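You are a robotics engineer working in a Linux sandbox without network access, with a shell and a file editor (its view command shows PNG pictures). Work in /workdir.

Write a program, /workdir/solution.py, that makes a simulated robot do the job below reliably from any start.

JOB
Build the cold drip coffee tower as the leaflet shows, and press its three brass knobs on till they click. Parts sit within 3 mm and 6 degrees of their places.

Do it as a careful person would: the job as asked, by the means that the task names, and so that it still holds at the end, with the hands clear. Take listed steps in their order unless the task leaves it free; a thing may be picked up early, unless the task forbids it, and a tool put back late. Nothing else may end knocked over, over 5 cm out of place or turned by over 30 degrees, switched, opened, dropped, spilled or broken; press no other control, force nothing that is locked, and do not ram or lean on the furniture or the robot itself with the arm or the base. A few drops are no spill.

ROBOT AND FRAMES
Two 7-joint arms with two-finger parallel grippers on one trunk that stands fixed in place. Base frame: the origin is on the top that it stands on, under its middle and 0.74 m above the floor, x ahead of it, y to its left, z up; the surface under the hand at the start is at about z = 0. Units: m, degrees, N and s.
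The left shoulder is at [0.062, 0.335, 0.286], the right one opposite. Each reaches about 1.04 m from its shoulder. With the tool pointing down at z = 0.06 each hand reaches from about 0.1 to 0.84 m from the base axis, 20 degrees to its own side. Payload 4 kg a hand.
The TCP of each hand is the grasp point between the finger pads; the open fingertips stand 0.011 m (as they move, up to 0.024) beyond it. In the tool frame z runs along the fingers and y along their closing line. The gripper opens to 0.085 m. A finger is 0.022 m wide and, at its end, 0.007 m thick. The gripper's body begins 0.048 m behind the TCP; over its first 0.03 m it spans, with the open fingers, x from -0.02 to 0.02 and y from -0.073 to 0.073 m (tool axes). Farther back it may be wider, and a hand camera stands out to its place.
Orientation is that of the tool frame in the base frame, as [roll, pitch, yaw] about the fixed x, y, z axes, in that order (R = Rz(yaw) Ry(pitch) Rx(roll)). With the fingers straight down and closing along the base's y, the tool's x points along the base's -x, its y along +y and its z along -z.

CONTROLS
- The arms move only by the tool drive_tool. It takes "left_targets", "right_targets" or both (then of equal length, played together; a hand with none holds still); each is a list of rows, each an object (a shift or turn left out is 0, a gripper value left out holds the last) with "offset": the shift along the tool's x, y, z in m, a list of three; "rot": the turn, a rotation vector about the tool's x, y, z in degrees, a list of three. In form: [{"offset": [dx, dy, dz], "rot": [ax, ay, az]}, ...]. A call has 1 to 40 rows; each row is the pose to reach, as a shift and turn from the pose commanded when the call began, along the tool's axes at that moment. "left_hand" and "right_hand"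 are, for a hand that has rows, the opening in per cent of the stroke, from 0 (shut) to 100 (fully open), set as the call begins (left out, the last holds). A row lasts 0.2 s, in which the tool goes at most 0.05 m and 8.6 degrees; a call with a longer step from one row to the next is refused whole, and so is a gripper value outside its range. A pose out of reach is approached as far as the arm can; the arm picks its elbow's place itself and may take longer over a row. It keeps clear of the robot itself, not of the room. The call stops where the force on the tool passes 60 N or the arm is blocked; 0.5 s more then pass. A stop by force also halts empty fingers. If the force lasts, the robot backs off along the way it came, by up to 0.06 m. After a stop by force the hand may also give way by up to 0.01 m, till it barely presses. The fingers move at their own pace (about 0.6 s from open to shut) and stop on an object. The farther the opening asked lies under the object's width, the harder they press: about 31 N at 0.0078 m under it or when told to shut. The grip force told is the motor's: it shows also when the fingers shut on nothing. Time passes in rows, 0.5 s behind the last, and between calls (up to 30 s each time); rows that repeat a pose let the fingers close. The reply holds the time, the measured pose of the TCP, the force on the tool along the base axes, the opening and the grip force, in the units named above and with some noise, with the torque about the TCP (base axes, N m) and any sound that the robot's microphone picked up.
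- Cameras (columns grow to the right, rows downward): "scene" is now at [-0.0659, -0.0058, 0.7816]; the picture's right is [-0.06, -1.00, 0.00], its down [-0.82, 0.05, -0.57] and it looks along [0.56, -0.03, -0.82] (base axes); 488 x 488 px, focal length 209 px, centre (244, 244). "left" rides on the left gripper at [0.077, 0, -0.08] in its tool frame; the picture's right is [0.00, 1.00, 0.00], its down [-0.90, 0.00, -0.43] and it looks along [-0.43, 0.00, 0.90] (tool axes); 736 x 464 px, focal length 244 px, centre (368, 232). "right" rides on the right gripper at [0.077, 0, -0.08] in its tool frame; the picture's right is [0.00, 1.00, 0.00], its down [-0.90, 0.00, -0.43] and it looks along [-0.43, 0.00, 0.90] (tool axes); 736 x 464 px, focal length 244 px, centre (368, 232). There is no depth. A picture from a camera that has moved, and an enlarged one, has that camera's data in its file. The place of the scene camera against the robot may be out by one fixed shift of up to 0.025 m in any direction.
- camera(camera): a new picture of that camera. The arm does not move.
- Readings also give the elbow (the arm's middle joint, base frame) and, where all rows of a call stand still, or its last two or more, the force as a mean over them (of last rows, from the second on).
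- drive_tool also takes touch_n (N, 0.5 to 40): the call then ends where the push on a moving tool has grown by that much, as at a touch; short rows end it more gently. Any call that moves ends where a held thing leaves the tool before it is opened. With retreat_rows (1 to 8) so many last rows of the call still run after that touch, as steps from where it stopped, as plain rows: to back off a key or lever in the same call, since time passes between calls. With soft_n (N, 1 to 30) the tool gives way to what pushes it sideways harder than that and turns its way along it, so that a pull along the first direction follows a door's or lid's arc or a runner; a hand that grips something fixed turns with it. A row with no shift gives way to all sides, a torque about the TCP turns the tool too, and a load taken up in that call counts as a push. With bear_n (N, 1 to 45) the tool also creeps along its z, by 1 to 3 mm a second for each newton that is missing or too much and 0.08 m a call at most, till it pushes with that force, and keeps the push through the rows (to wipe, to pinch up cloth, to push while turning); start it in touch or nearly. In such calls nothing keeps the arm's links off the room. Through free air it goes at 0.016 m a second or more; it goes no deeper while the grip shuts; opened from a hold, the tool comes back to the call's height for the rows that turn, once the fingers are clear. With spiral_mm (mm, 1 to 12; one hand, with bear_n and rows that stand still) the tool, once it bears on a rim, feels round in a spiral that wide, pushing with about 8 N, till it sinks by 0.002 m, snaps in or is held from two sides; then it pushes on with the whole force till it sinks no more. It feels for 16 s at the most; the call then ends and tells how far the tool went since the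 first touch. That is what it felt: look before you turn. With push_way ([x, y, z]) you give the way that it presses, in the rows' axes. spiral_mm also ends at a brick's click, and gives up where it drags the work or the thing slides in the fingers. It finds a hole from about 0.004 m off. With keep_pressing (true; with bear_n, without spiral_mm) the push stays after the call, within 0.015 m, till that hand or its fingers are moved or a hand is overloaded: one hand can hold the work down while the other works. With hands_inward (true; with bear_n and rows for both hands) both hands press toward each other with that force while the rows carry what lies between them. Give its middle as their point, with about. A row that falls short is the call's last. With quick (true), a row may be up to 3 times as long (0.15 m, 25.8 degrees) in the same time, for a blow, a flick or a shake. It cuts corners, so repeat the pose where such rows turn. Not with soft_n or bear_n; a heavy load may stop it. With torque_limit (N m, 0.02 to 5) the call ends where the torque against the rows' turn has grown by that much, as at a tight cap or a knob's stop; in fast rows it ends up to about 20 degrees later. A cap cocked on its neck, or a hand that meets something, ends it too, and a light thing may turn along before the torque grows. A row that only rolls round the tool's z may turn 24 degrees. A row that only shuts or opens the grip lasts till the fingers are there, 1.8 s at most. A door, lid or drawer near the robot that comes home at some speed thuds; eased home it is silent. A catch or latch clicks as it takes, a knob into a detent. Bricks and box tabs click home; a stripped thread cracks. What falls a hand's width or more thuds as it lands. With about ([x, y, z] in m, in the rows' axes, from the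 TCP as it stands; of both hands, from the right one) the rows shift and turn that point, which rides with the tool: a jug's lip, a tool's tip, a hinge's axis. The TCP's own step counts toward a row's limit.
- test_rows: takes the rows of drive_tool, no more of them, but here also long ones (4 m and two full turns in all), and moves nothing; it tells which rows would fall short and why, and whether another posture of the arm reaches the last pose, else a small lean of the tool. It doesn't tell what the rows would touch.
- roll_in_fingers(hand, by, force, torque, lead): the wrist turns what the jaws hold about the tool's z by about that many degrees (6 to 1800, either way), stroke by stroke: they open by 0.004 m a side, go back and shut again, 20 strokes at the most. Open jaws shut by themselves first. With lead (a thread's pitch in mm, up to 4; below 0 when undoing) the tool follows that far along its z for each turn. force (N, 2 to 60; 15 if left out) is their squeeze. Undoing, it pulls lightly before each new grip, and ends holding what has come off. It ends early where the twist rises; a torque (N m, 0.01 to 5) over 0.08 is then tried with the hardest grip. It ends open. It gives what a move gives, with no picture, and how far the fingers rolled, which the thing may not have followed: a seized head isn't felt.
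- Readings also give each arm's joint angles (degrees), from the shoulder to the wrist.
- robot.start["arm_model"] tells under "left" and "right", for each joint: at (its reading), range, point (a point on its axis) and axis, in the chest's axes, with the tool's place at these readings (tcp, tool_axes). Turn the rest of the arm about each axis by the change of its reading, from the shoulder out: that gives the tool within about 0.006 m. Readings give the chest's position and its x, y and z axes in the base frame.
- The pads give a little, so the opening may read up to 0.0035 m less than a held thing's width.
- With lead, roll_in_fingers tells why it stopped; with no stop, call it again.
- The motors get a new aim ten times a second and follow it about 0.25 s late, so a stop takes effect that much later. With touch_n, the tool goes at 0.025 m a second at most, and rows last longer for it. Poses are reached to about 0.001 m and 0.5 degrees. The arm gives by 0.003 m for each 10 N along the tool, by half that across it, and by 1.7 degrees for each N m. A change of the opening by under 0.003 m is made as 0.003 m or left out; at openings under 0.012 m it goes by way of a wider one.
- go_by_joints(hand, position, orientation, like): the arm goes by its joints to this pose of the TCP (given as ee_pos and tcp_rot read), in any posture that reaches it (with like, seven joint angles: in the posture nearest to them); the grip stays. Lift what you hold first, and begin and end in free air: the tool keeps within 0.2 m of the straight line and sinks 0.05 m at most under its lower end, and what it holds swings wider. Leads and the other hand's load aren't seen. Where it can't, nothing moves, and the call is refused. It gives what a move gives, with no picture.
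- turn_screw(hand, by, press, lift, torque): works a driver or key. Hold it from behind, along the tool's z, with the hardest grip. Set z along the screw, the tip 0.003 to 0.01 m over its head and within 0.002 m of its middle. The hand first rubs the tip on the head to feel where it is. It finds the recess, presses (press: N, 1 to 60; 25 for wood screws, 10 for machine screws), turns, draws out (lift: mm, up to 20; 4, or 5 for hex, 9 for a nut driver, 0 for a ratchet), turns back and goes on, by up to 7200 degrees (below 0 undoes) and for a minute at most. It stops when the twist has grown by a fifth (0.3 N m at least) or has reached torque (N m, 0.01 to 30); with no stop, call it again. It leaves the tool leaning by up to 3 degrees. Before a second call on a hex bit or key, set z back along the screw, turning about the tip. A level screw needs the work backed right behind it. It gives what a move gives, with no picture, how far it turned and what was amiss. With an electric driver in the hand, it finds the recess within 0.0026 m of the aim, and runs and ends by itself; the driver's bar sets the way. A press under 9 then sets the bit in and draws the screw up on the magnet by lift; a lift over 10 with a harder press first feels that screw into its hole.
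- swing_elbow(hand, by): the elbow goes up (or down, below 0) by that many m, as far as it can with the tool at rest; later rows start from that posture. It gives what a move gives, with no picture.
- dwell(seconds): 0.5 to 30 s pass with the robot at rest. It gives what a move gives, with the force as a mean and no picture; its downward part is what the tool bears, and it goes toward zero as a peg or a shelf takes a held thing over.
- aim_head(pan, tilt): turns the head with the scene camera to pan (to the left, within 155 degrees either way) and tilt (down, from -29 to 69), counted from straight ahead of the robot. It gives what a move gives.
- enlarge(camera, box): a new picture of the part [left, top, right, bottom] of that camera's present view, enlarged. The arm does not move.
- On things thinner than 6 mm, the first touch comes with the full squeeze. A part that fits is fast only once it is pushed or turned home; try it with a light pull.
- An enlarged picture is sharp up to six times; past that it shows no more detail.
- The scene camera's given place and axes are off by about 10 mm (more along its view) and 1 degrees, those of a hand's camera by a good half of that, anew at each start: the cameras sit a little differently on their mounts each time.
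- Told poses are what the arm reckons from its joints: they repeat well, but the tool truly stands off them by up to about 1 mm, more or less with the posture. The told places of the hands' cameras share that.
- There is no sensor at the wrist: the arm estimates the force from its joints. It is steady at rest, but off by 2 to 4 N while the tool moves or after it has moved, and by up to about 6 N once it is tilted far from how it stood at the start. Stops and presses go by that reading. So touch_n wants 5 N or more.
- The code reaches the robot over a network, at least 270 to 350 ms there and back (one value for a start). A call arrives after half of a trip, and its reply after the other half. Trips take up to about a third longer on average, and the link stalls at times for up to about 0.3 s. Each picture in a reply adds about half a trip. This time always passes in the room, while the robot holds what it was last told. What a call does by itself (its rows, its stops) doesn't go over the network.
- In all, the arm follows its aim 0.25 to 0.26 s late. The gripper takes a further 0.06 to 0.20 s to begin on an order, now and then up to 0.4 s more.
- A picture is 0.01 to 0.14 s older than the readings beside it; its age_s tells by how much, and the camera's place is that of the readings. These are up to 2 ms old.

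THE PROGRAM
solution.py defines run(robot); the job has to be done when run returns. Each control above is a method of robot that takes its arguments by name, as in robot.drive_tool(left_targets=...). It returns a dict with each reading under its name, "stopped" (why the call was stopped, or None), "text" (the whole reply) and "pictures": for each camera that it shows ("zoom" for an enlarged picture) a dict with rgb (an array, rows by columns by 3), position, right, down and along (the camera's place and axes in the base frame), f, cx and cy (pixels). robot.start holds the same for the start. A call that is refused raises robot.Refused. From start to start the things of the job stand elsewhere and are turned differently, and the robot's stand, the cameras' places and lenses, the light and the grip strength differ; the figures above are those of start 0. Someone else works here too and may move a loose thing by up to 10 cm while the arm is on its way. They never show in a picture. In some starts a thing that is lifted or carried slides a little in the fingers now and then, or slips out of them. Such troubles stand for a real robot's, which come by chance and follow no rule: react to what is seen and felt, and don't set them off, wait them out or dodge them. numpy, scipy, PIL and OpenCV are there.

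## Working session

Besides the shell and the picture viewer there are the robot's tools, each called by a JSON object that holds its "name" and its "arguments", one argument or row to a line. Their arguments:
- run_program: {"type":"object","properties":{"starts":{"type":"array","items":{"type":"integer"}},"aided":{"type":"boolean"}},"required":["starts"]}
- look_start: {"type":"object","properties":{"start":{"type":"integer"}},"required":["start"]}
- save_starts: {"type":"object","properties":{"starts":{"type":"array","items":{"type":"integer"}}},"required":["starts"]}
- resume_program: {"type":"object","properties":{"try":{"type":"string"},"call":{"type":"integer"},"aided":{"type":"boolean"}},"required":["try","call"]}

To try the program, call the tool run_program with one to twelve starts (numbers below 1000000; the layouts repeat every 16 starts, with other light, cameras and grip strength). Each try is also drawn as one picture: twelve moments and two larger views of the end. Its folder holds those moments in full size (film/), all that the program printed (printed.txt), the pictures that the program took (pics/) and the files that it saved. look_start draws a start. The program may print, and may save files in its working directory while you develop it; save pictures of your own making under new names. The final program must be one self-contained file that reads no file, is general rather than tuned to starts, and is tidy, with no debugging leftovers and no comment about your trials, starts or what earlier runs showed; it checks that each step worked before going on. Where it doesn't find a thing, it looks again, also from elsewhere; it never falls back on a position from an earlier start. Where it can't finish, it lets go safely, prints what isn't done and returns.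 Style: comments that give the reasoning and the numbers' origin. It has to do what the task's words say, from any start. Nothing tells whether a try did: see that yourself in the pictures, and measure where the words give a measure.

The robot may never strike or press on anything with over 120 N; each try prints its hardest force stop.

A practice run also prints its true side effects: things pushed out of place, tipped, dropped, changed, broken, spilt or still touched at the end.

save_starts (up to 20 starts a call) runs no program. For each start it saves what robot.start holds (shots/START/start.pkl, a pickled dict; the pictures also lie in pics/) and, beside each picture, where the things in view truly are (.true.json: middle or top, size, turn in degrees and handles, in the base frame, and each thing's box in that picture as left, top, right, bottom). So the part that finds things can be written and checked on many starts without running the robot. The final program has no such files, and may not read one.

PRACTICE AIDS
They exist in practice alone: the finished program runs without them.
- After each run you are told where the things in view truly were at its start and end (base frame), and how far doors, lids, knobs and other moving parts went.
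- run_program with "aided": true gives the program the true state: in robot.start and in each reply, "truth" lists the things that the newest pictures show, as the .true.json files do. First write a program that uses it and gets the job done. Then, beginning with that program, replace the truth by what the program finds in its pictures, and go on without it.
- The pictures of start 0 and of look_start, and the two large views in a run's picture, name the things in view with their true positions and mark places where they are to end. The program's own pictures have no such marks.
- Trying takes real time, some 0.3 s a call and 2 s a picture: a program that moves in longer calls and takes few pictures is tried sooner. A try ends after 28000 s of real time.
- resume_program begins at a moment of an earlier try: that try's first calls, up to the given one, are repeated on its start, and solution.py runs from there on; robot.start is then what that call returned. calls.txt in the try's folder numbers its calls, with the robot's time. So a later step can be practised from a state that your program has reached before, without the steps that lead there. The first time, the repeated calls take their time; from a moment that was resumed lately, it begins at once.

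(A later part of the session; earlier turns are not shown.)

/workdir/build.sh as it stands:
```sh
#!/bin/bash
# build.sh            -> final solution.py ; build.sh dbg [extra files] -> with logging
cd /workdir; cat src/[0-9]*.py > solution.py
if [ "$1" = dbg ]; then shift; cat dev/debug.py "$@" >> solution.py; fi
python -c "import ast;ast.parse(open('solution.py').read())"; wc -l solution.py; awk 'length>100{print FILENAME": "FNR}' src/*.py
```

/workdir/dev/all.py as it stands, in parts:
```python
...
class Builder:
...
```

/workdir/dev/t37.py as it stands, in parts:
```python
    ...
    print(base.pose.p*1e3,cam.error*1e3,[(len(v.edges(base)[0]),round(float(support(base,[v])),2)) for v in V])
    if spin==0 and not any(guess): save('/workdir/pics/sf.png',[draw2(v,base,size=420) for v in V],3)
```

{"name": "run_program", "arguments": {
  "starts": [98,99,100,101,102,103,104,105,106,107,108,109]
}}

```text
start 98: the program ran to its end; ended at 646 s after 297 calls; force stops 0; side effects: none; picture: runs/021_start98/film.png
truly, at the start (base frame, m): long post middle [0.591, -0.399, 0.071], turned 135.0 degrees; short post middle [0.286, -0.095, 0.061], turned 135.0 degrees; long post middle [0.552, -0.361, 0.071], turned 135.0 degrees; short post middle [0.247, -0.057, 0.061], turned 135.0 degrees; long post middle [0.513, -0.322, 0.071], turned 135.0 degrees; short post middle [0.209, -0.018, 0.061], turned 135.0 degrees; tower shelf middle [0.72, -0.369, 0.027], turned 135.0 degrees; tower shelf middle [0.235, 0.115, 0.027], turned 135.0 degrees; coffee beaker middle [0.636, -0.092, 0.05], turned 51.0 degrees; amber grounds cup middle [0.746, -0.203, 0.039], turned -29.0 degrees; spreader sieve middle [0.589, -0.225, 0.037], turned -32.0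 degrees; blue water bowl middle [0.489, -0.008, 0.046], turned 140.0 degrees; valve needle middle [0.371, -0.039, 0.045], turned 135.0 degrees; bowl lid middle [0.127, 0.076, 0.022], turned -134.0 degrees; brass knob middle [0.347, -0.078, 0.018], turned -32.0 degrees; brass knob middle [0.376, 0.041, 0.018], turned 107.0 degrees
truly, at the end (base frame, m): long post middle [0.511, -0.165, 0.091], turned 100.0 degrees; short post middle [0.443, -0.097, 0.191], turned 120.0 degrees; long post middle [0.443, -0.097, 0.091], turned 90.0 degrees; short post middle [0.441, -0.167, 0.191], turned 70.0 degrees; long post middle [0.441, -0.167, 0.091], turned 180.0 degrees; short post middle [0.511, -0.165, 0.191], turned 98.0 degrees; tower shelf middle [0.465, -0.143, 0.133], turned 135.0 degrees; tower shelf middle [0.466, -0.142, 0.227], turned 135.0 degrees; coffee beaker middle [0.475, -0.135, 0.065], turned 56.0 degrees; amber grounds cup middle [0.474, -0.133, 0.153], turned -14.0 degrees; spreader sieve middle [0.475, -0.133, 0.17], turned -16.0 degrees; blue water bowl middle [0.473, -0.133, 0.254], turned 145.0 degrees; valve needle middle [0.474, -0.131, 0.255], turned 140.0 degrees; bowl lid middle [0.474, -0.133, 0.299], turned 171.0 degrees; brass knob middle [0.511, -0.165, 0.242], turned -147.0 degrees; brass knob middle [0.441, -0.167, 0.242], turned 101.0 degrees
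The tower is built.

start 99: the program ran to its end; ended at 4511 s after 1214 calls; force stops 0; side effects: none; picture: runs/021_start99/film.png
truly, at the start (base frame, m): long post middle [0.626, -0.364, 0.071], turned 135.0 degrees; short post middle [0.322, -0.06, 0.061], turned 135.0 degrees; long post middle [0.587, -0.325, 0.071], turned 135.0 degrees; short post middle [0.283, -0.021, 0.061], turned 135.0 degrees; long post middle [0.548, -0.286, 0.071], turned 135.0 degrees; short post middle [0.244, 0.018, 0.061], turned 135.0 degrees; tower shelf middle [0.755, -0.334, 0.027], turned 135.0 degrees; tower shelf middle [0.271, 0.151, 0.027], turned 135.0 degrees; coffee beaker middle [0.443, -0.228, 0.05], turned 103.0 degrees; amber grounds cup middle [0.804, -0.201, 0.039], turned 8.0 degrees; spreader sieve middle [0.572, -0.218, 0.037], turned 11.0 degrees; blue water bowl middle [0.481, 0.064, 0.046], turned 135.0 degrees; valve needle middle [0.407, -0.003, 0.045], turned 135.0 degrees; bowl lid middle [0.363, 0.211, 0.022], turned 8.0 degrees; brass knob middle [0.315, 0.018, 0.018], turned 9.0 degrees; brass knob middle [0.356, -0.026, 0.018], turned 101.0 degrees
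truly, at the end (base frame, m): long post middle [0.545, -0.129, 0.091], turned 100.0 degrees; short post middle [0.474, -0.126, 0.192], turned 69.0 degrees; long post middle [0.476, -0.131, 0.091], turned -180.0 degrees; short post middle [0.491, -0.076, 0.197], turned 69.0 degrees; long post middle [0.477, -0.061, 0.091], turned 80.0 degrees; short post middle [0.544, -0.124, 0.192], turned 99.0 degrees; tower shelf middle [0.499, -0.106, 0.133], turned 135.0 degrees; tower shelf middle [0.497, -0.1, 0.224], turned 136.0 degrees; coffee beaker middle [0.51, -0.099, 0.065], turned 108.0 degrees; amber grounds cup middle [0.509, -0.099, 0.154], turned 23.0 degrees; spreader sieve middle [0.51, -0.099, 0.171], turned 37.0 degrees; blue water bowl middle [0.481, 0.064, 0.046], turned 135.0 degrees; valve needle middle [0.407, -0.003, 0.045], turned 135.0 degrees; bowl lid middle [0.363, 0.211, 0.022], turned 8.0 degrees; brass knob middle [0.315, 0.018, 0.018], turned 9.0 degrees; brass knob middle [0.356, -0.026, 0.018], turned 101.0 degrees
shelf: it is not seen in its place
shelf: the fingers did not get hold of it
shelf: none is to be seen where the hand can take it
shelf: none is to be seen where the hand can take it
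shelf: none is to be seen where the hand can take it
shelf: none is to be seen where the hand can take it
shelf: none is to be seen where the hand can take it
shelf: none is to be seen where the hand can take it
Stopped: the shelf could not be fitted. Not fitted: shelf, knob, knob, knob, bowl, needle, lid

start 100: the program ran to its end; ended at 647 s after 297 calls; force stops 0; side effects: none; picture: runs/021_start100/film.png
truly, at the start (base frame, m): long post middle [0.626, -0.364, 0.071], turned 135.0 degrees; short post middle [0.322, -0.06, 0.061], turned 135.0 degrees; long post middle [0.587, -0.325, 0.071], turned 135.0 degrees; short post middle [0.283, -0.021, 0.061], turned 135.0 degrees; long post middle [0.548, -0.286, 0.071], turned 135.0 degrees; short post middle [0.244, 0.018, 0.061], turned 135.0 degrees; tower shelf middle [0.755, -0.334, 0.027], turned 135.0 degrees; tower shelf middle [0.271, 0.151, 0.027], turned 135.0 degrees; coffee beaker middle [0.752, -0.194, 0.05], turned 138.0 degrees; amber grounds cup middle [0.651, -0.027, 0.039], turned -111.0 degrees; spreader sieve middle [0.615, -0.262, 0.037], turned -74.0 degrees; blue water bowl middle [0.427, 0.085, 0.046], turned -35.0 degrees; valve needle middle [0.407, -0.003, 0.045], turned 135.0 degrees; bowl lid middle [0.449, 0.19, 0.022], turned -20.0 degrees; brass knob middle [0.293, 0.049, 0.018], turned 31.0 degrees; brass knob middle [0.378, -0.114, 0.018], turned -9.0 degrees
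truly, at the end (base frame, m): long post middle [0.478, -0.062, 0.091], turned 90.0 degrees; short post middle [0.477, -0.131, 0.191], turned 70.0 degrees; long post middle [0.477, -0.131, 0.091], turned -180.0 degrees; short post middle [0.546, -0.13, 0.191], turned 110.0 degrees; long post middle [0.546, -0.13, 0.091], turned 90.0 degrees; short post middle [0.478, -0.062, 0.191], turned 81.0 degrees; tower shelf middle [0.501, -0.107, 0.133], turned 135.0 degrees; tower shelf middle [0.501, -0.107, 0.227], turned 135.0 degrees; coffee beaker middle [0.509, -0.099, 0.065], turned 153.0 degrees; amber grounds cup middle [0.509, -0.099, 0.153], turned -116.0 degrees; spreader sieve middle [0.51, -0.098, 0.17], turned -59.0 degrees; blue water bowl middle [0.51, -0.098, 0.254], turned -60.0 degrees; valve needle middle [0.51, -0.098, 0.255], turned 120.0 degrees; bowl lid middle [0.511, -0.098, 0.299], turned -55.0 degrees; brass knob middle [0.477, -0.131, 0.242], turned -5.0 degrees; brass knob middle [0.546, -0.13, 0.242], turned -144.0 degrees
The tower is built.

start 101: the program ran to its end; ended at 743 s after 320 calls; force stops 0; side effects: none; picture: runs/021_start101/film.png
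truly, at the start (base frame, m): long post middle [0.626, -0.364, 0.071], turned 135.0 degrees; short post middle [0.322, -0.06, 0.061], turned 135.0 degrees; long post middle [0.587, -0.325, 0.071], turned 135.0 degrees; short post middle [0.283, -0.021, 0.061], turned 135.0 degrees; long post middle [0.548, -0.286, 0.071], turned 135.0 degrees; short post middle [0.244, 0.018, 0.061], turned 135.0 degrees; tower shelf middle [0.755, -0.334, 0.027], turned 135.0 degrees; tower shelf middle [0.271, 0.151, 0.027], turned 135.0 degrees; coffee beaker middle [0.662, -0.177, 0.05], turned 32.0 degrees; amber grounds cup middle [0.802, -0.211, 0.039], turned -155.0 degrees; spreader sieve middle [0.453, -0.243, 0.037], turned -90.0 degrees; blue water bowl middle [0.44, 0.108, 0.046], turned -156.0 degrees; valve needle middle [0.407, -0.003, 0.045], turned 135.0 degrees; bowl lid middle [0.37, -0.168, 0.022], turned -86.0 degrees; brass knob middle [0.477, 0.016, 0.018], turned -6.0 degrees; brass knob middle [0.35, 0.097, 0.018], turned 94.0 degrees
truly, at the end (base frame, m): long post middle [0.478, -0.062, 0.091], turned 90.0 degrees; short post middle [0.547, -0.13, 0.191], turned 109.0 degrees; long post middle [0.477, -0.131, 0.091], turned -180.0 degrees; short post middle [0.478, -0.062, 0.191], turned 80.0 degrees; long post middle [0.546, -0.13, 0.091], turned 90.0 degrees; short post middle [0.477, -0.131, 0.191], turned 70.0 degrees; tower shelf middle [0.501, -0.107, 0.133], turned 135.0 degrees; tower shelf middle [0.501, -0.107, 0.227], turned 135.0 degrees; coffee beaker middle [0.509, -0.098, 0.065], turned 56.0 degrees; amber grounds cup middle [0.509, -0.098, 0.153], turned -141.0 degrees; spreader sieve middle [0.509, -0.098, 0.17], turned -75.0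 degrees; blue water bowl middle [0.509, -0.099, 0.254], turned -180.0 degrees; valve needle middle [0.509, -0.099, 0.255], turned 121.0 degrees; bowl lid middle [0.511, -0.099, 0.299], turned -91.0 degrees; brass knob middle [0.547, -0.13, 0.242], turned -21.0 degrees; brass knob middle [0.477, -0.131, 0.242], turned 89.0 degrees
beaker: it is no longer where it was
The tower is built.

start 102: the program ran to its end; ended at 1447 s after 509 calls; force stops 0; side effects: none; picture: runs/021_start102/film.png
truly, at the start (base frame, m): long post middle [0.59, -0.329, 0.071], turned 135.0 degrees; short post middle [0.286, -0.025, 0.061], turned 135.0 degrees; long post middle [0.552, -0.29, 0.071], turned 135.0 degrees; short post middle [0.247, 0.014, 0.061], turned 135.0 degrees; long post middle [0.513, -0.251, 0.071], turned 135.0 degrees; short post middle [0.209, 0.053, 0.061], turned 135.0 degrees; tower shelf middle [0.72, -0.298, 0.027], turned 135.0 degrees; tower shelf middle [0.235, 0.186, 0.027], turned 135.0 degrees; coffee beaker middle [0.492, -0.326, 0.046], turned -49.0 degrees; amber grounds cup middle [0.428, -0.224, 0.039], turned 0.0 degrees; spreader sieve middle [0.643, 0.023, 0.035], turned -119.0 degrees; blue water bowl middle [0.428, 0.074, 0.046], turned -94.0 degrees; valve needle middle [0.371, 0.032, 0.045], turned 135.0 degrees; bowl lid middle [0.533, 0.109, 0.022], turned 174.0 degrees; brass knob middle [0.35, 0.002, 0.018], turned 149.0 degrees; brass knob middle [0.399, 0.144, 0.018], turned -152.0 degrees
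truly, at the end (base frame, m): long post middle [0.441, -0.096, 0.091], turned 172.0 degrees; short post middle [0.443, -0.027, 0.191], turned 80.0 degrees; long post middle [0.511, -0.095, 0.091], turned 80.0 degrees; short post middle [0.511, -0.095, 0.191], turned 100.0 degrees; long post middle [0.443, -0.027, 0.091], turned 90.0 degrees; short post middle [0.441, -0.096, 0.191], turned 95.0 degrees; tower shelf middle [0.465, -0.072, 0.133], turned 135.0 degrees; tower shelf middle [0.466, -0.072, 0.227], turned 135.0 degrees; coffee beaker middle [0.474, -0.063, 0.065], turned -134.0 degrees; amber grounds cup middle [0.474, -0.063, 0.153], turned 20.0 degrees; spreader sieve middle [0.475, -0.063, 0.17], turned -156.0 degrees; blue water bowl middle [0.474, -0.064, 0.254], turned -108.0 degrees; valve needle middle [0.474, -0.064, 0.255], turned 120.0 degrees; bowl lid middle [0.475, -0.063, 0.299], turned 168.0 degrees; brass knob middle [0.511, -0.095, 0.242], turned 73.0 degrees; brass knob middle [0.441, -0.096, 0.242], turned -158.0 degrees
beaker: it slipped out of the fingers
sieve: it is not seen in its place
The tower is built.

start 103: the program ran to its end; ended at 649 s after 298 calls; force stops 0; side effects: none; picture: runs/021_start103/film.png
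truly, at the start (base frame, m): long post middle [0.626, -0.364, 0.071], turned 135.0 degrees; short post middle [0.322, -0.06, 0.061], turned 135.0 degrees; long post middle [0.587, -0.325, 0.071], turned 135.0 degrees; short post middle [0.283, -0.021, 0.061], turned 135.0 degrees; long post middle [0.548, -0.286, 0.071], turned 135.0 degrees; short post middle [0.244, 0.018, 0.061], turned 135.0 degrees; tower shelf middle [0.755, -0.334, 0.027], turned 135.0 degrees; tower shelf middle [0.271, 0.151, 0.027], turned 135.0 degrees; coffee beaker middle [0.673, -0.054, 0.05], turned -176.0 degrees; amber grounds cup middle [0.617, -0.195, 0.039], turned 52.0 degrees; spreader sieve middle [0.432, -0.262, 0.033], turned 57.0 degrees; blue water bowl middle [0.421, 0.067, 0.046], turned -102.0 degrees; valve needle middle [0.407, -0.003, 0.045], turned 135.0 degrees; bowl lid middle [0.37, 0.203, 0.022], turned 62.0 degrees; brass knob middle [0.359, 0.113, 0.018], turned -180.0 degrees; brass knob middle [0.348, -0.1, 0.018], turned 56.0 degrees
truly, at the end (base frame, m): long post middle [0.476, -0.131, 0.091], turned 180.0 degrees; short post middle [0.546, -0.13, 0.191], turned 109.0 degrees; long post middle [0.478, -0.062, 0.091], turned 90.0 degrees; short post middle [0.478, -0.062, 0.191], turned 79.0 degrees; long post middle [0.546, -0.13, 0.091], turned 90.0 degrees; short post middle [0.476, -0.131, 0.191], turned 69.0 degrees; tower shelf middle [0.5, -0.107, 0.133], turned 135.0 degrees; tower shelf middle [0.501, -0.107, 0.227], turned 135.0 degrees; coffee beaker middle [0.51, -0.098, 0.065], turned -171.0 degrees; amber grounds cup middle [0.509, -0.098, 0.153], turned 76.0 degrees; spreader sieve middle [0.51, -0.098, 0.17], turned 41.0 degrees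; blue water bowl middle [0.509, -0.099, 0.254], turned -127.0 degrees; valve needle middle [0.509, -0.099, 0.255], turned 121.0 degrees; bowl lid middle [0.51, -0.098, 0.299], turned 26.0 degrees; brass knob middle [0.476, -0.131, 0.242], turned 79.0 degrees; brass knob middle [0.478, -0.062, 0.242], turned -155.0 degrees
The tower is built.

start 104: the program ran to its end; ended at 654 s after 297 calls; force stops 0; side effects: none; picture: runs/021_start104/film.png
truly, at the start (base frame, m): long post middle [0.591, -0.399, 0.071], turned 135.0 degrees; short post middle [0.286, -0.095, 0.061], turned 135.0 degrees; long post middle [0.552, -0.361, 0.071], turned 135.0 degrees; short post middle [0.247, -0.057, 0.061], turned 135.0 degrees; long post middle [0.513, -0.322, 0.071], turned 135.0 degrees; short post middle [0.209, -0.018, 0.061], turned 135.0 degrees; tower shelf middle [0.72, -0.369, 0.027], turned 135.0 degrees; tower shelf middle [0.235, 0.115, 0.027], turned 135.0 degrees; coffee beaker middle [0.598, -0.124, 0.05], turned -130.0 degrees; amber grounds cup middle [0.639, -0.199, 0.039], turned 41.0 degrees; spreader sieve middle [0.752, -0.261, 0.037], turned 64.0 degrees; blue water bowl middle [0.445, 0.028, 0.046], turned 135.0 degrees; valve needle middle [0.371, -0.039, 0.045], turned 135.0 degrees; bowl lid middle [0.389, 0.092, 0.022], turned 135.0 degrees; brass knob middle [0.296, 0.011, 0.018], turned 112.0 degrees; brass knob middle [0.326, -0.026, 0.018], turned -85.0 degrees
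truly, at the end (base frame, m): long post middle [0.441, -0.167, 0.091], turned -170.0 degrees; short post middle [0.443, -0.098, 0.191], turned 81.0 degrees; long post middle [0.511, -0.165, 0.091], turned 100.0 degrees; short post middle [0.511, -0.166, 0.191], turned 99.0 degrees; long post middle [0.443, -0.098, 0.091], turned 90.0 degrees; short post middle [0.441, -0.167, 0.191], turned 70.0 degrees; tower shelf middle [0.465, -0.143, 0.133], turned 135.0 degrees; tower shelf middle [0.466, -0.143, 0.227], turned 135.0 degrees; coffee beaker middle [0.474, -0.134, 0.065], turned -95.0 degrees; amber grounds cup middle [0.474, -0.135, 0.153], turned 55.0 degrees; spreader sieve middle [0.475, -0.135, 0.17], turned 88.0 degrees; blue water bowl middle [0.474, -0.135, 0.254], turned 120.0 degrees; valve needle middle [0.474, -0.134, 0.255], turned 121.0 degrees; bowl lid middle [0.475, -0.134, 0.299], turned 110.0 degrees; brass knob middle [0.443, -0.098, 0.242], turned 57.0 degrees; brass knob middle [0.441, -0.167, 0.242], turned -100.0 degrees
The tower is built.

start 105: the program ran to its end; ended at 938 s after 378 calls; force stops 0; side effects: none; picture: runs/021_start105/film.png
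truly, at the start (base frame, m): long post middle [0.626, -0.364, 0.071], turned 135.0 degrees; short post middle [0.322, -0.06, 0.061], turned 135.0 degrees; long post middle [0.587, -0.325, 0.071], turned 135.0 degrees; short post middle [0.283, -0.021, 0.061], turned 135.0 degrees; long post middle [0.548, -0.286, 0.071], turned 135.0 degrees; short post middle [0.244, 0.018, 0.061], turned 135.0 degrees; tower shelf middle [0.755, -0.334, 0.027], turned 135.0 degrees; tower shelf middle [0.271, 0.151, 0.027], turned 135.0 degrees; coffee beaker middle [0.594, -0.229, 0.05], turned 114.0 degrees; amber grounds cup middle [0.813, -0.177, 0.039], turned 156.0 degrees; spreader sieve middle [0.658, -0.019, 0.037], turned 154.0 degrees; blue water bowl middle [0.481, 0.064, 0.046], turned 135.0 degrees; valve needle middle [0.407, -0.003, 0.045], turned 135.0 degrees; bowl lid middle [0.408, 0.169, 0.022], turned 58.0 degrees; brass knob middle [0.369, -0.013, 0.018], turned -20.0 degrees; brass knob middle [0.4, -0.052, 0.018], turned 44.0 degrees
truly, at the end (base frame, m): long post middle [0.546, -0.13, 0.091], turned 132.0 degrees; short post middle [0.546, -0.13, 0.191], turned 111.0 degrees; long post middle [0.477, -0.131, 0.091], turned -179.0 degrees; short post middle [0.478, -0.062, 0.191], turned 79.0 degrees; long post middle [0.478, -0.062, 0.091], turned 79.0 degrees; short post middle [0.477, -0.131, 0.191], turned 70.0 degrees; tower shelf middle [0.501, -0.107, 0.133], turned 135.0 degrees; tower shelf middle [0.501, -0.107, 0.227], turned 135.0 degrees; coffee beaker middle [0.51, -0.099, 0.065], turned 119.0 degrees; amber grounds cup middle [0.508, -0.099, 0.153], turned 159.0 degrees; spreader sieve middle [0.508, -0.1, 0.17], turned 143.0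 degrees; blue water bowl middle [0.509, -0.098, 0.254], turned 120.0 degrees; valve needle middle [0.51, -0.096, 0.255], turned 120.0 degrees; bowl lid middle [0.51, -0.098, 0.299], turned 15.0 degrees; brass knob middle [0.477, -0.131, 0.242], turned 174.0 degrees; brass knob middle [0.478, -0.062, 0.242], turned -142.0 degrees
long post: it slipped out of the fingers
lid: it slipped out of the fingers
lid: it is no longer where it was
The tower is built.

start 106: the program ran to its end; ended at 717 s after 320 calls; force stops 0; side effects: none; picture: runs/021_start106/film.png
truly, at the start (base frame, m): long post middle [0.555, -0.364, 0.071], turned 135.0 degrees; short post middle [0.251, -0.06, 0.061], turned 135.0 degrees; long post middle [0.516, -0.325, 0.071], turned 135.0 degrees; short post middle [0.212, -0.021, 0.061], turned 135.0 degrees; long post middle [0.477, -0.286, 0.071], turned 135.0 degrees; short post middle [0.173, 0.018, 0.061], turned 135.0 degrees; tower shelf middle [0.684, -0.334, 0.027], turned 135.0 degrees; tower shelf middle [0.2, 0.151, 0.027], turned 135.0 degrees; coffee beaker middle [0.621, -0.093, 0.05], turned -54.0 degrees; amber grounds cup middle [0.74, -0.18, 0.039], turned -84.0 degrees; spreader sieve middle [0.495, -0.391, 0.034], turned -5.0 degrees; blue water bowl middle [0.41, 0.064, 0.046], turned 135.0 degrees; valve needle middle [0.336, -0.004, 0.045], turned 135.0 degrees; bowl lid middle [0.353, -0.194, 0.022], turned 166.0 degrees; brass knob middle [0.275, -0.028, 0.018], turned -49.0 degrees; brass knob middle [0.269, 0.083, 0.018], turned 173.0 degrees
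truly, at the end (base frame, m): long post middle [0.475, -0.13, 0.091], turned 89.0 degrees; short post middle [0.475, -0.13, 0.191], turned 109.0 degrees; long post middle [0.408, -0.062, 0.091], turned 90.0 degrees; short post middle [0.408, -0.062, 0.191], turned 80.0 degrees; long post middle [0.406, -0.131, 0.091], turned 179.0 degrees; short post middle [0.406, -0.131, 0.191], turned 80.0 degrees; tower shelf middle [0.43, -0.108, 0.133], turned 135.0 degrees; tower shelf middle [0.43, -0.107, 0.227], turned 135.0 degrees; coffee beaker middle [0.439, -0.098, 0.065], turned -39.0 degrees; amber grounds cup middle [0.438, -0.099, 0.153], turned -60.0 degrees; spreader sieve middle [0.439, -0.098, 0.17], turned 30.0 degrees; blue water bowl middle [0.439, -0.098, 0.254], turned 120.0 degrees; valve needle middle [0.438, -0.098, 0.255], turned 120.0 degrees; bowl lid middle [0.439, -0.097, 0.299], turned -79.0 degrees; brass knob middle [0.408, -0.062, 0.242], turned -55.0 degrees; brass knob middle [0.406, -0.131, 0.242], turned 141.0 degrees
knob: it is no longer where it was
The tower is built.

start 107: the program ran to its end; ended at 635 s after 297 calls; force stops 0; side effects: none; picture: runs/021_start107/film.png
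truly, at the start (base frame, m): long post middle [0.626, -0.364, 0.071], turned 135.0 degrees; short post middle [0.322, -0.06, 0.061], turned 135.0 degrees; long post middle [0.587, -0.325, 0.071], turned 135.0 degrees; short post middle [0.283, -0.021, 0.061], turned 135.0 degrees; long post middle [0.548, -0.286, 0.071], turned 135.0 degrees; short post middle [0.244, 0.018, 0.061], turned 135.0 degrees; tower shelf middle [0.755, -0.334, 0.027], turned 135.0 degrees; tower shelf middle [0.271, 0.151, 0.027], turned 135.0 degrees; coffee beaker middle [0.663, -0.08, 0.05], turned 111.0 degrees; amber grounds cup middle [0.814, -0.189, 0.039], turned -170.0 degrees; spreader sieve middle [0.447, -0.229, 0.037], turned -58.0 degrees; blue water bowl middle [0.443, 0.057, 0.046], turned -154.0 degrees; valve needle middle [0.407, -0.003, 0.045], turned 135.0 degrees; bowl lid middle [0.383, 0.232, 0.022], turned 27.0 degrees; brass knob middle [0.509, 0.011, 0.018], turned -39.0 degrees; brass knob middle [0.319, -0.011, 0.018], turned 172.0 degrees
truly, at the end (base frame, m): long post middle [0.477, -0.131, 0.091], turned 180.0 degrees; short post middle [0.478, -0.062, 0.191], turned 80.0 degrees; long post middle [0.478, -0.062, 0.091], turned 104.0 degrees; short post middle [0.546, -0.13, 0.191], turned 99.0 degrees; long post middle [0.546, -0.13, 0.091], turned 90.0 degrees; short post middle [0.477, -0.131, 0.191], turned 70.0 degrees; tower shelf middle [0.501, -0.107, 0.133], turned 135.0 degrees; tower shelf middle [0.501, -0.107, 0.227], turned 135.0 degrees; coffee beaker middle [0.51, -0.098, 0.065], turned 116.0 degrees; amber grounds cup middle [0.509, -0.098, 0.153], turned -155.0 degrees; spreader sieve middle [0.51, -0.097, 0.17], turned -54.0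 degrees; blue water bowl middle [0.509, -0.098, 0.254], turned -178.0 degrees; valve needle middle [0.508, -0.099, 0.255], turned 121.0 degrees; bowl lid middle [0.51, -0.098, 0.299], turned -8.0 degrees; brass knob middle [0.546, -0.13, 0.242], turned -124.0 degrees; brass knob middle [0.477, -0.131, 0.242], turned 148.0 degrees
The tower is built.

start 108: the program ran to its end; ended at 668 s after 298 calls; force stops 0; side effects: none; picture: runs/021_start108/film.png
truly, at the start (base frame, m): long post middle [0.626, -0.364, 0.071], turned 135.0 degrees; short post middle [0.322, -0.06, 0.061], turned 135.0 degrees; long post middle [0.587, -0.325, 0.071], turned 135.0 degrees; short post middle [0.283, -0.021, 0.061], turned 135.0 degrees; long post middle [0.548, -0.286, 0.071], turned 135.0 degrees; short post middle [0.244, 0.018, 0.061], turned 135.0 degrees; tower shelf middle [0.755, -0.334, 0.027], turned 135.0 degrees; tower shelf middle [0.271, 0.151, 0.027], turned 135.0 degrees; coffee beaker middle [0.648, -0.041, 0.05], turned -14.0 degrees; amber grounds cup middle [0.796, -0.147, 0.039], turned 98.0 degrees; spreader sieve middle [0.705, -0.211, 0.037], turned 3.0 degrees; blue water bowl middle [0.481, 0.064, 0.046], turned 135.0 degrees; valve needle middle [0.407, -0.003, 0.045], turned 135.0 degrees; bowl lid middle [0.424, 0.127, 0.022], turned 135.0 degrees; brass knob middle [0.351, -0.009, 0.018], turned -104.0 degrees; brass knob middle [0.383, -0.042, 0.018], turned 98.0 degrees
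truly, at the end (base frame, m): long post middle [0.546, -0.13, 0.091], turned 90.0 degrees; short post middle [0.478, -0.062, 0.191], turned 80.0 degrees; long post middle [0.478, -0.062, 0.091], turned 90.0 degrees; short post middle [0.546, -0.13, 0.191], turned 109.0 degrees; long post middle [0.477, -0.131, 0.091], turned -179.0 degrees; short post middle [0.477, -0.131, 0.191], turned 69.0 degrees; tower shelf middle [0.501, -0.107, 0.133], turned 135.0 degrees; tower shelf middle [0.501, -0.107, 0.227], turned 135.0 degrees; coffee beaker middle [0.51, -0.099, 0.065], turned -19.0 degrees; amber grounds cup middle [0.508, -0.099, 0.153], turned 102.0 degrees; spreader sieve middle [0.509, -0.098, 0.17], turned 18.0 degrees; blue water bowl middle [0.509, -0.098, 0.254], turned 123.0 degrees; valve needle middle [0.51, -0.097, 0.255], turned 120.0 degrees; bowl lid middle [0.509, -0.098, 0.299], turned 110.0 degrees; brass knob middle [0.477, -0.131, 0.242], turned -180.0 degrees; brass knob middle [0.478, -0.062, 0.242], turned -27.0 degrees
The tower is built.

start 109: the program ran to its end; ended at 685 s after 305 calls; force stops 0; side effects: none; picture: runs/021_start109/film.png
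truly, at the start (base frame, m): long post middle [0.555, -0.364, 0.071], turned 135.0 degrees; short post middle [0.251, -0.06, 0.061], turned 135.0 degrees; long post middle [0.516, -0.325, 0.071], turned 135.0 degrees; short post middle [0.212, -0.021, 0.061], turned 135.0 degrees; long post middle [0.477, -0.286, 0.071], turned 135.0 degrees; short post middle [0.173, 0.018, 0.061], turned 135.0 degrees; tower shelf middle [0.684, -0.334, 0.027], turned 135.0 degrees; tower shelf middle [0.2, 0.151, 0.027], turned 135.0 degrees; coffee beaker middle [0.622, -0.069, 0.05], turned 138.0 degrees; amber grounds cup middle [0.755, -0.177, 0.039], turned 113.0 degrees; spreader sieve middle [0.648, -0.177, 0.037], turned 146.0 degrees; blue water bowl middle [0.41, 0.064, 0.046], turned 135.0 degrees; valve needle middle [0.336, -0.004, 0.045], turned 135.0 degrees; bowl lid middle [0.354, 0.127, 0.022], turned 135.0 degrees; brass knob middle [0.321, 0.045, 0.018], turned -50.0 degrees; brass knob middle [0.386, 0.007, 0.018], turned -82.0 degrees
truly, at the end (base frame, m): long post middle [0.406, -0.132, 0.091], turned -170.0 degrees; short post middle [0.408, -0.062, 0.191], turned 110.0 degrees; long post middle [0.408, -0.062, 0.091], turned 90.0 degrees; short post middle [0.406, -0.132, 0.191], turned 80.0 degrees; long post middle [0.475, -0.13, 0.091], turned 90.0 degrees; short post middle [0.475, -0.13, 0.191], turned 99.0 degrees; tower shelf middle [0.43, -0.108, 0.133], turned 135.0 degrees; tower shelf middle [0.43, -0.107, 0.227], turned 135.0 degrees; coffee beaker middle [0.439, -0.099, 0.065], turned 142.0 degrees; amber grounds cup middle [0.438, -0.099, 0.153], turned 138.0 degrees; spreader sieve middle [0.439, -0.099, 0.17], turned 171.0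 degrees; blue water bowl middle [0.439, -0.099, 0.254], turned 119.0 degrees; valve needle middle [0.438, -0.1, 0.255], turned 129.0 degrees; bowl lid middle [0.44, -0.099, 0.299], turned 110.0 degrees; brass knob middle [0.408, -0.062, 0.242], turned -155.0 degrees; brass knob middle [0.475, -0.13, 0.242], turned -128.0 degrees
The tower is built.
```

```bash
cd /workdir; ls runs/021_start99 | head; ls runs/021_start99/pics | wc -l; ls runs/021_start99/pics | head -8; sed -n 1,3p runs/021_start99/calls.txt | cut -c1-300; sed -n 150,215p runs/021_start99/calls.txt | cut -c1-150
```

```text
calls.txt
film
film.png
pics
printed.txt
solution.py
724
000_left.json
000_left.png
000_right.json
000_right.png
000_scene.json
000_scene.png
008_zoom.json
008_zoom.png
1 7.1 s drive_tool
2 9.5 s drive_tool
3 16.0 s go_by_joints
150 330.6 s drive_tool
151 333.2 s drive_tool
152 334.6 s drive_tool
153 336.6 s drive_tool
154 336.9 s enlarge
155 341.6 s drive_tool
156 343.0 s drive_tool
157 344.4 s drive_tool
158 344.7 s enlarge
159 350.1 s drive_tool
160 351.7 s drive_tool
161 354.8 s drive_tool
162 356.4 s drive_tool
163 356.6 s enlarge
164 358.8 s drive_tool
165 361.2 s drive_tool
166 363.0 s drive_tool
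167 365.0 s drive_tool
168 365.3 s enlarge
169 369.0 s drive_tool
170 370.4 s drive_tool
171 371.8 s drive_tool
172 372.1 s enlarge
173 377.2 s drive_tool
174 378.8 s drive_tool
175 382.8 s drive_tool
176 384.6 s drive_tool
177 384.9 s enlarge
178 387.1 s drive_tool
179 389.8 s drive_tool
180 391.2 s drive_tool
181 393.2 s drive_tool
182 393.5 s enlarge
183 398.2 s drive_tool
184 399.6 s drive_tool
185 401.2 s drive_tool
186 401.5 s enlarge
187 405.1 s drive_tool
188 407.2 s drive_tool
189 411.2 s drive_tool
190 412.6 s drive_tool
191 412.9 s enlarge
192 416.1 s drive_tool
193 417.4 s drive_tool
194 417.7 s enlarge
195 419.9 s drive_tool
196 422.1 s drive_tool
197 423.3 s drive_tool
198 424.3 s drive_tool
199 424.6 s enlarge
200 426.6 s drive_tool
201 428.0 s drive_tool
202 428.3 s enlarge
203 430.6 s drive_tool
204 433.4 s drive_tool
205 434.8 s drive_tool
206 436.2 s drive_tool
207 436.5 s enlarge
208 439.0 s drive_tool
209 440.9 s drive_tool
210 442.9 s drive_tool
211 444.9 s drive_tool
212 446.9 s drive_tool
213 448.5 s drive_tool
214 449.9 s drive_tool
215 450.2 s enlarge
```

View /workdir/runs/021_start99/film.png

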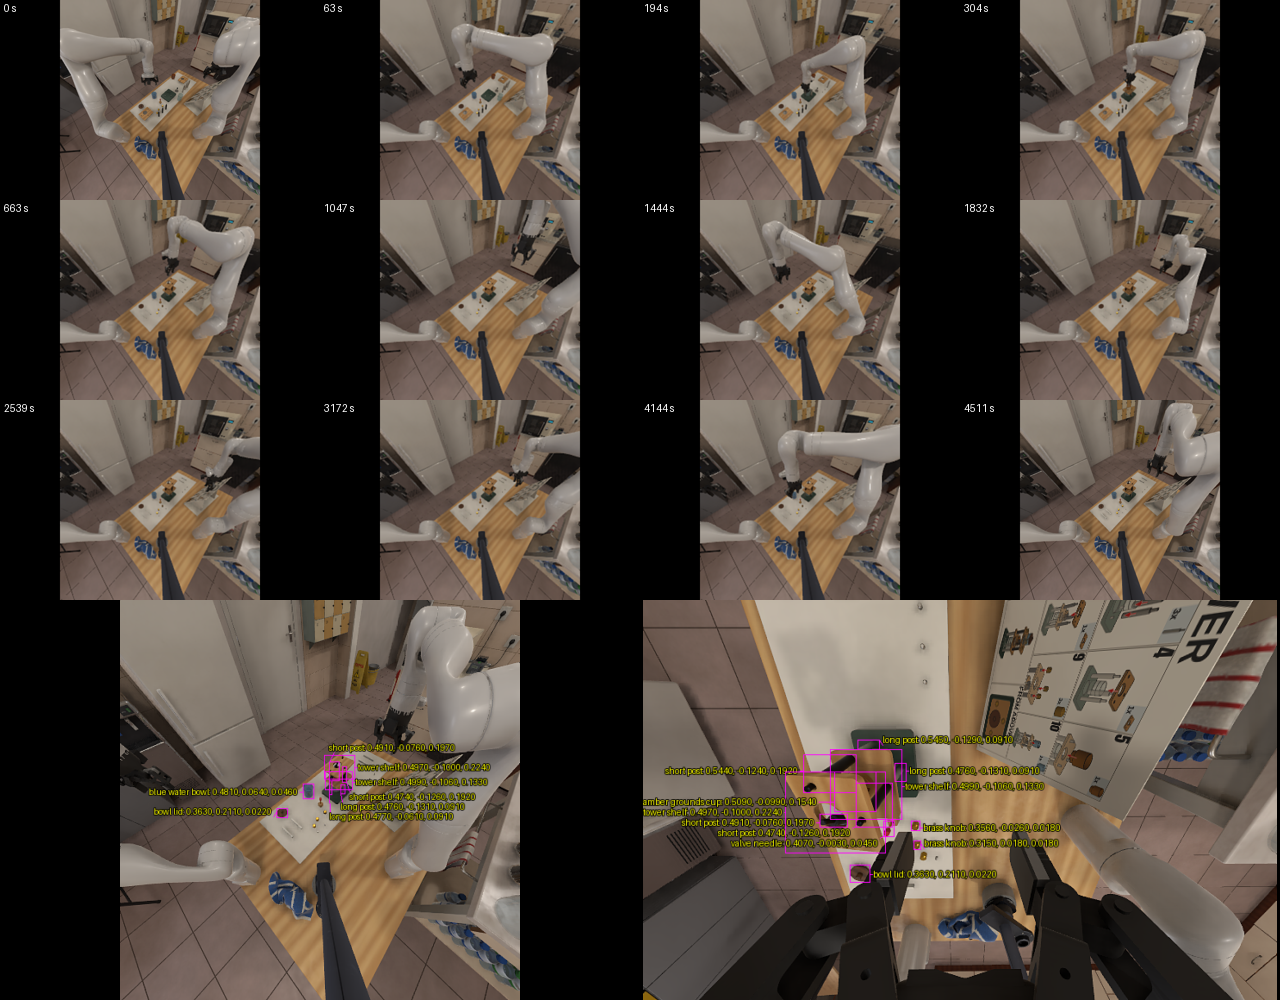

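```bash
cd /workdir; cat > dev/pp.py <<'EOF'
# pp.py run n n n : the program's own pictures of a plain run
import sys,cv2,numpy as np
run=sys.argv[1]; ims=[]
for n in sys.argv[2:]:
    im=cv2.imread(f'/workdir/runs/{run}/pics/{int(n):03d}_zoom.png'); s=min(552/im.shape[1],360/im.shape[0]); im=cv2.resize(im,None,fx=s,fy=s,interpolation=cv2.INTER_AREA)
    im=(255*(im/255.)**.7).astype(np.uint8); c=np.zeros((360,552,3),np.uint8); c[:im.shape[0],:im.shape[1]]=im; cv2.putText(c,n,(3,14),0,.5,(0,255,255),1); ims.append(c)
while len(ims)%3: ims.append(ims[0]*0)
cv2.imwrite('/workdir/pics/sf.png',np.vstack([np.hstack(ims[i:i+3]) for i in range(0,len(ims),3)]))
EOF
python dev/pp.py 021_start99 177 182 186 191 194 199 202 207 215; cat runs/021_start99/pics/194_zoom.json; sed -n 215,250p runs/021_start99/calls.txt | tr '\n' ';'
```

```text
215 450.2 s enlarge;216 454.2 s drive_tool;217 455.6 s drive_tool;218 455.9 s enlarge;219 459.9 s drive_tool;220 461.3 s drive_tool;221 461.6 s enlarge;222 469.0 s drive_tool;223 470.4 s drive_tool;224 471.8 s drive_tool;225 472.1 s enlarge;226 475.5 s drive_tool;227 476.7 s drive_tool;228 478.2 s drive_tool;229 484.3 s drive_tool;230 485.7 s drive_tool;231 486.0 s enlarge;232 490.0 s drive_tool;233 491.4 s drive_tool;234 491.7 s enlarge;235 495.7 s drive_tool;236 497.1 s drive_tool;237 497.4 s enlarge;238 524.2 s drive_tool;239 526.0 s drive_tool;240 527.3 s drive_tool;241 527.6 s enlarge;242 532.6 s drive_tool;243 534.0 s drive_tool;244 534.3 s enlarge;245 539.4 s drive_tool;246 540.7 s drive_tool;247 541.0 s enlarge;248 576.8 s drive_tool;249 581.1 s drive_tool;250 582.5 s drive_tool;[ WARN:0@0.011] global loadsave.cpp:275 findDecoder imread_('/workdir/runs/021_start99/pics/177_zoom.png'): can't open/read file: check file path/integrity
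Traceback (most recent call last):
  File "/workdir/dev/pp.py", line 5, in <module>
    im=cv2.imread(f'/workdir/runs/{run}/pics/{int(n):03d}_zoom.png'); s=min(552/im.shape[1],360/im.shape[0]); im=cv2.resize(im,None,fx=s,fy=s,interpolation=cv2.INTER_AREA)
                                                                                ^^^^^^^^
AttributeError: 'NoneType' object has no attribute 'shape'
cat: runs/021_start99/pics/194_zoom.json: No such file or directory
```

View /workdir/pics/sf.png

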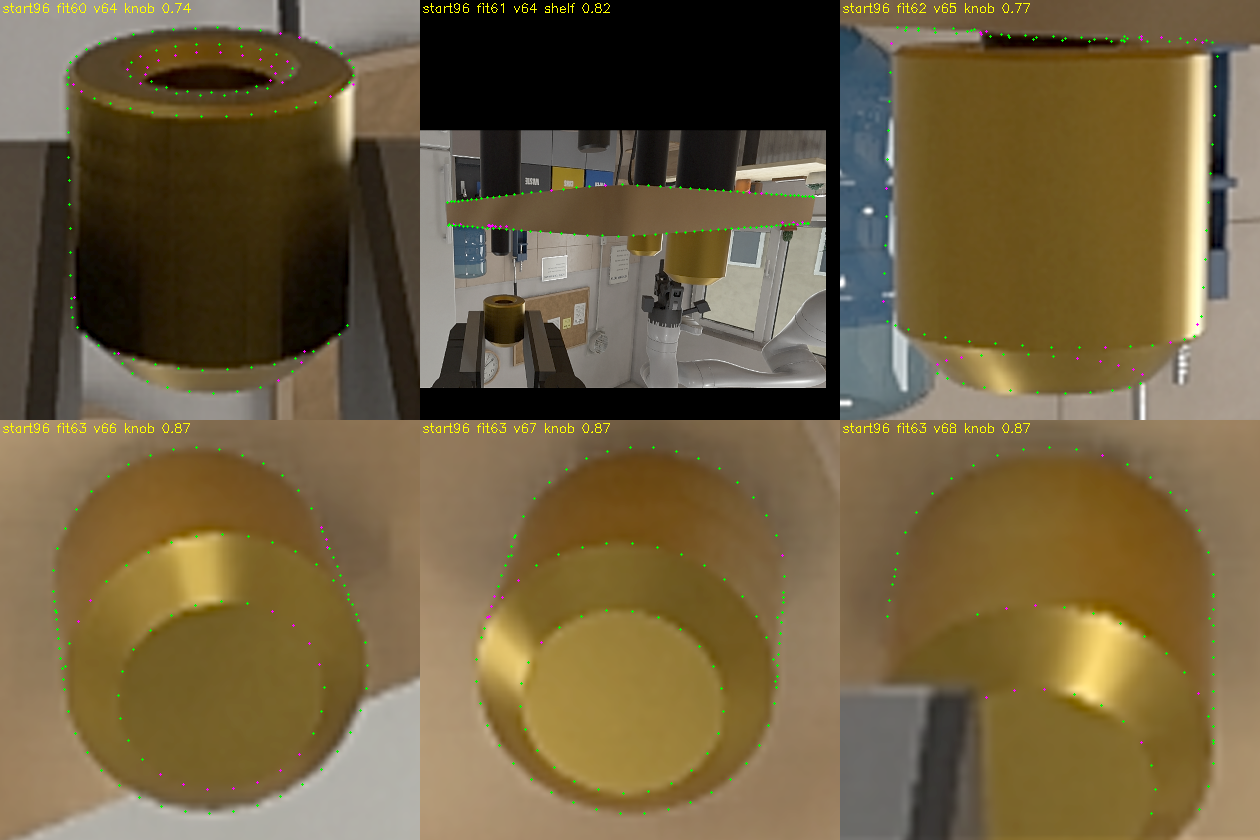

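```bash
cd /workdir; ls runs/021_start99/pics/*zoom.png | sed 's/.*\///; s/_zoom.png//' | sort -n | head -62 | tr '\n' ' '; echo; grep enlarge runs/021_start99/calls.txt | head -62 | cut -d' ' -f1 | tr '\n' ' '
```

```text
008 012 016 020 021 023 027 028 030 034 035 037 041 045 049 053 058 064 070 075 081 087 092 098 104 109 115 120 125 131 136 141 147 152 157 162 168 172 178 183 188 193 199 203 209 214 218 224 227 232 236 241 250 253 256 260 267 270 273 278 281 284 
6 9 12 15 16 18 21 22 24 27 28 30 33 36 39 42 46 51 56 60 65 70 74 79 84 88 93 98 102 107 112 116 121 126 130 135 140 144 149 154 158 163 168 172 177 182 186 191 194 199 202 207 215 218 221 225 231 234 237 241 244 247 
```

```bash
cd /workdir; python dev/pp.py 021_start99 209 214 218 224 227 232 236 241 250; cat runs/021_start99/pics/227_zoom.json
```

```text
{"position": [0.4419, -0.0856, 0.3797], "right": [0.7291, 0.6844, -0.0073], "down": [0.6637, -0.7043, 0.2519], "along": [0.1672, -0.1885, -0.9677], "f": 426.0, "cx": 257.2, "cy": 160.5, "age_s": 0.032}
```

View /workdir/pics/sf.png

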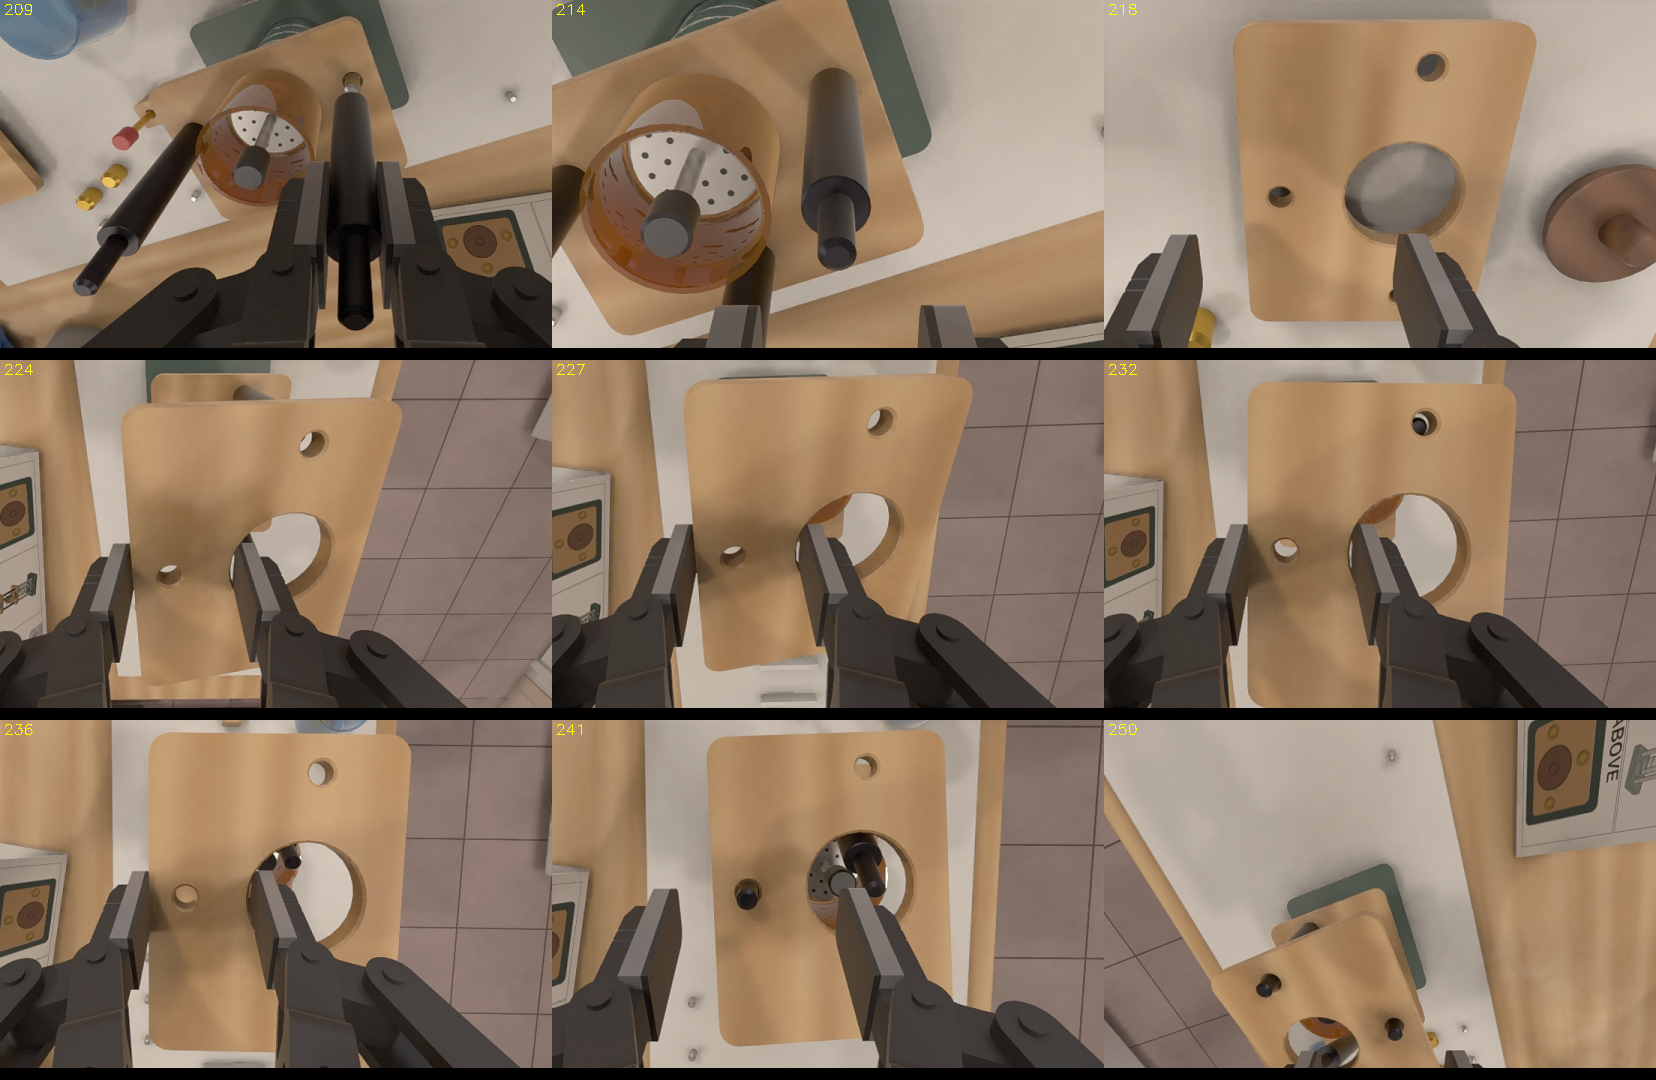

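```bash
cd /workdir; cat > dev/stop.py <<'EOF'


# development only: end at the first recovery of a step
def _recover(self, step, place): raise SystemError('stop')
Builder.recover = _recover
_run3 = run
def run(robot):
    try: _run3(robot)
    except SystemError: pass
EOF
./build.sh dbg dev/stop.py
```

```text
1945 solution.py
```

{"name": "run_program", "arguments": {
  "starts": [99],
  "aided": true
}}

```text
start 99: the program ran to its end; ended at 516 s after 241 calls; force stops 0; side effects: none; picture: runs/022_start99/film.png
truly, at the start (base frame, m): long post middle [0.626, -0.364, 0.071], turned 135.0 degrees; short post middle [0.322, -0.06, 0.061], turned 135.0 degrees; long post middle [0.587, -0.325, 0.071], turned 135.0 degrees; short post middle [0.283, -0.021, 0.061], turned 135.0 degrees; long post middle [0.548, -0.286, 0.071], turned 135.0 degrees; short post middle [0.244, 0.018, 0.061], turned 135.0 degrees; tower shelf middle [0.755, -0.334, 0.027], turned 135.0 degrees; tower shelf middle [0.271, 0.151, 0.027], turned 135.0 degrees; coffee beaker middle [0.443, -0.228, 0.05], turned 103.0 degrees; amber grounds cup middle [0.804, -0.201, 0.039], turned 8.0 degrees; spreader sieve middle [0.572, -0.218, 0.037], turned 11.0 degrees; blue water bowl middle [0.481, 0.064, 0.046], turned 135.0 degrees; valve needle middle [0.407, -0.003, 0.045], turned 135.0 degrees; bowl lid middle [0.363, 0.211, 0.022], turned 8.0 degrees; brass knob middle [0.315, 0.018, 0.018], turned 9.0 degrees; brass knob middle [0.356, -0.026, 0.018], turned 101.0 degrees
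truly, at the end (base frame, m): long post middle [0.546, -0.13, 0.091], turned 100.0 degrees; short post middle [0.477, -0.131, 0.191], turned 71.0 degrees; long post middle [0.478, -0.062, 0.091], turned 90.0 degrees; short post middle [0.478, -0.062, 0.191], turned 94.0 degrees; long post middle [0.477, -0.131, 0.091], turned 180.0 degrees; tower shelf middle [0.501, -0.107, 0.133], turned 135.0 degrees; tower shelf middle [0.501, -0.107, 0.227], turned 135.0 degrees; coffee beaker middle [0.51, -0.099, 0.065], turned 108.0 degrees; amber grounds cup middle [0.509, -0.099, 0.153], turned 23.0 degrees; spreader sieve middle [0.511, -0.098, 0.17], turned 36.0 degrees; blue water bowl middle [0.481, 0.064, 0.046], turned 135.0 degrees; valve needle middle [0.407, -0.003, 0.045], turned 135.0 degrees; bowl lid middle [0.363, 0.211, 0.022], turned 8.0 degrees; brass knob middle [0.478, -0.062, 0.242], turned 44.0 degrees; brass knob middle [0.477, -0.131, 0.242], turned 75.0 degrees; brass knob middle [0.274, 0.037, 0.017], turned -127.0 degrees
knob: it slipped out of the fingers
```

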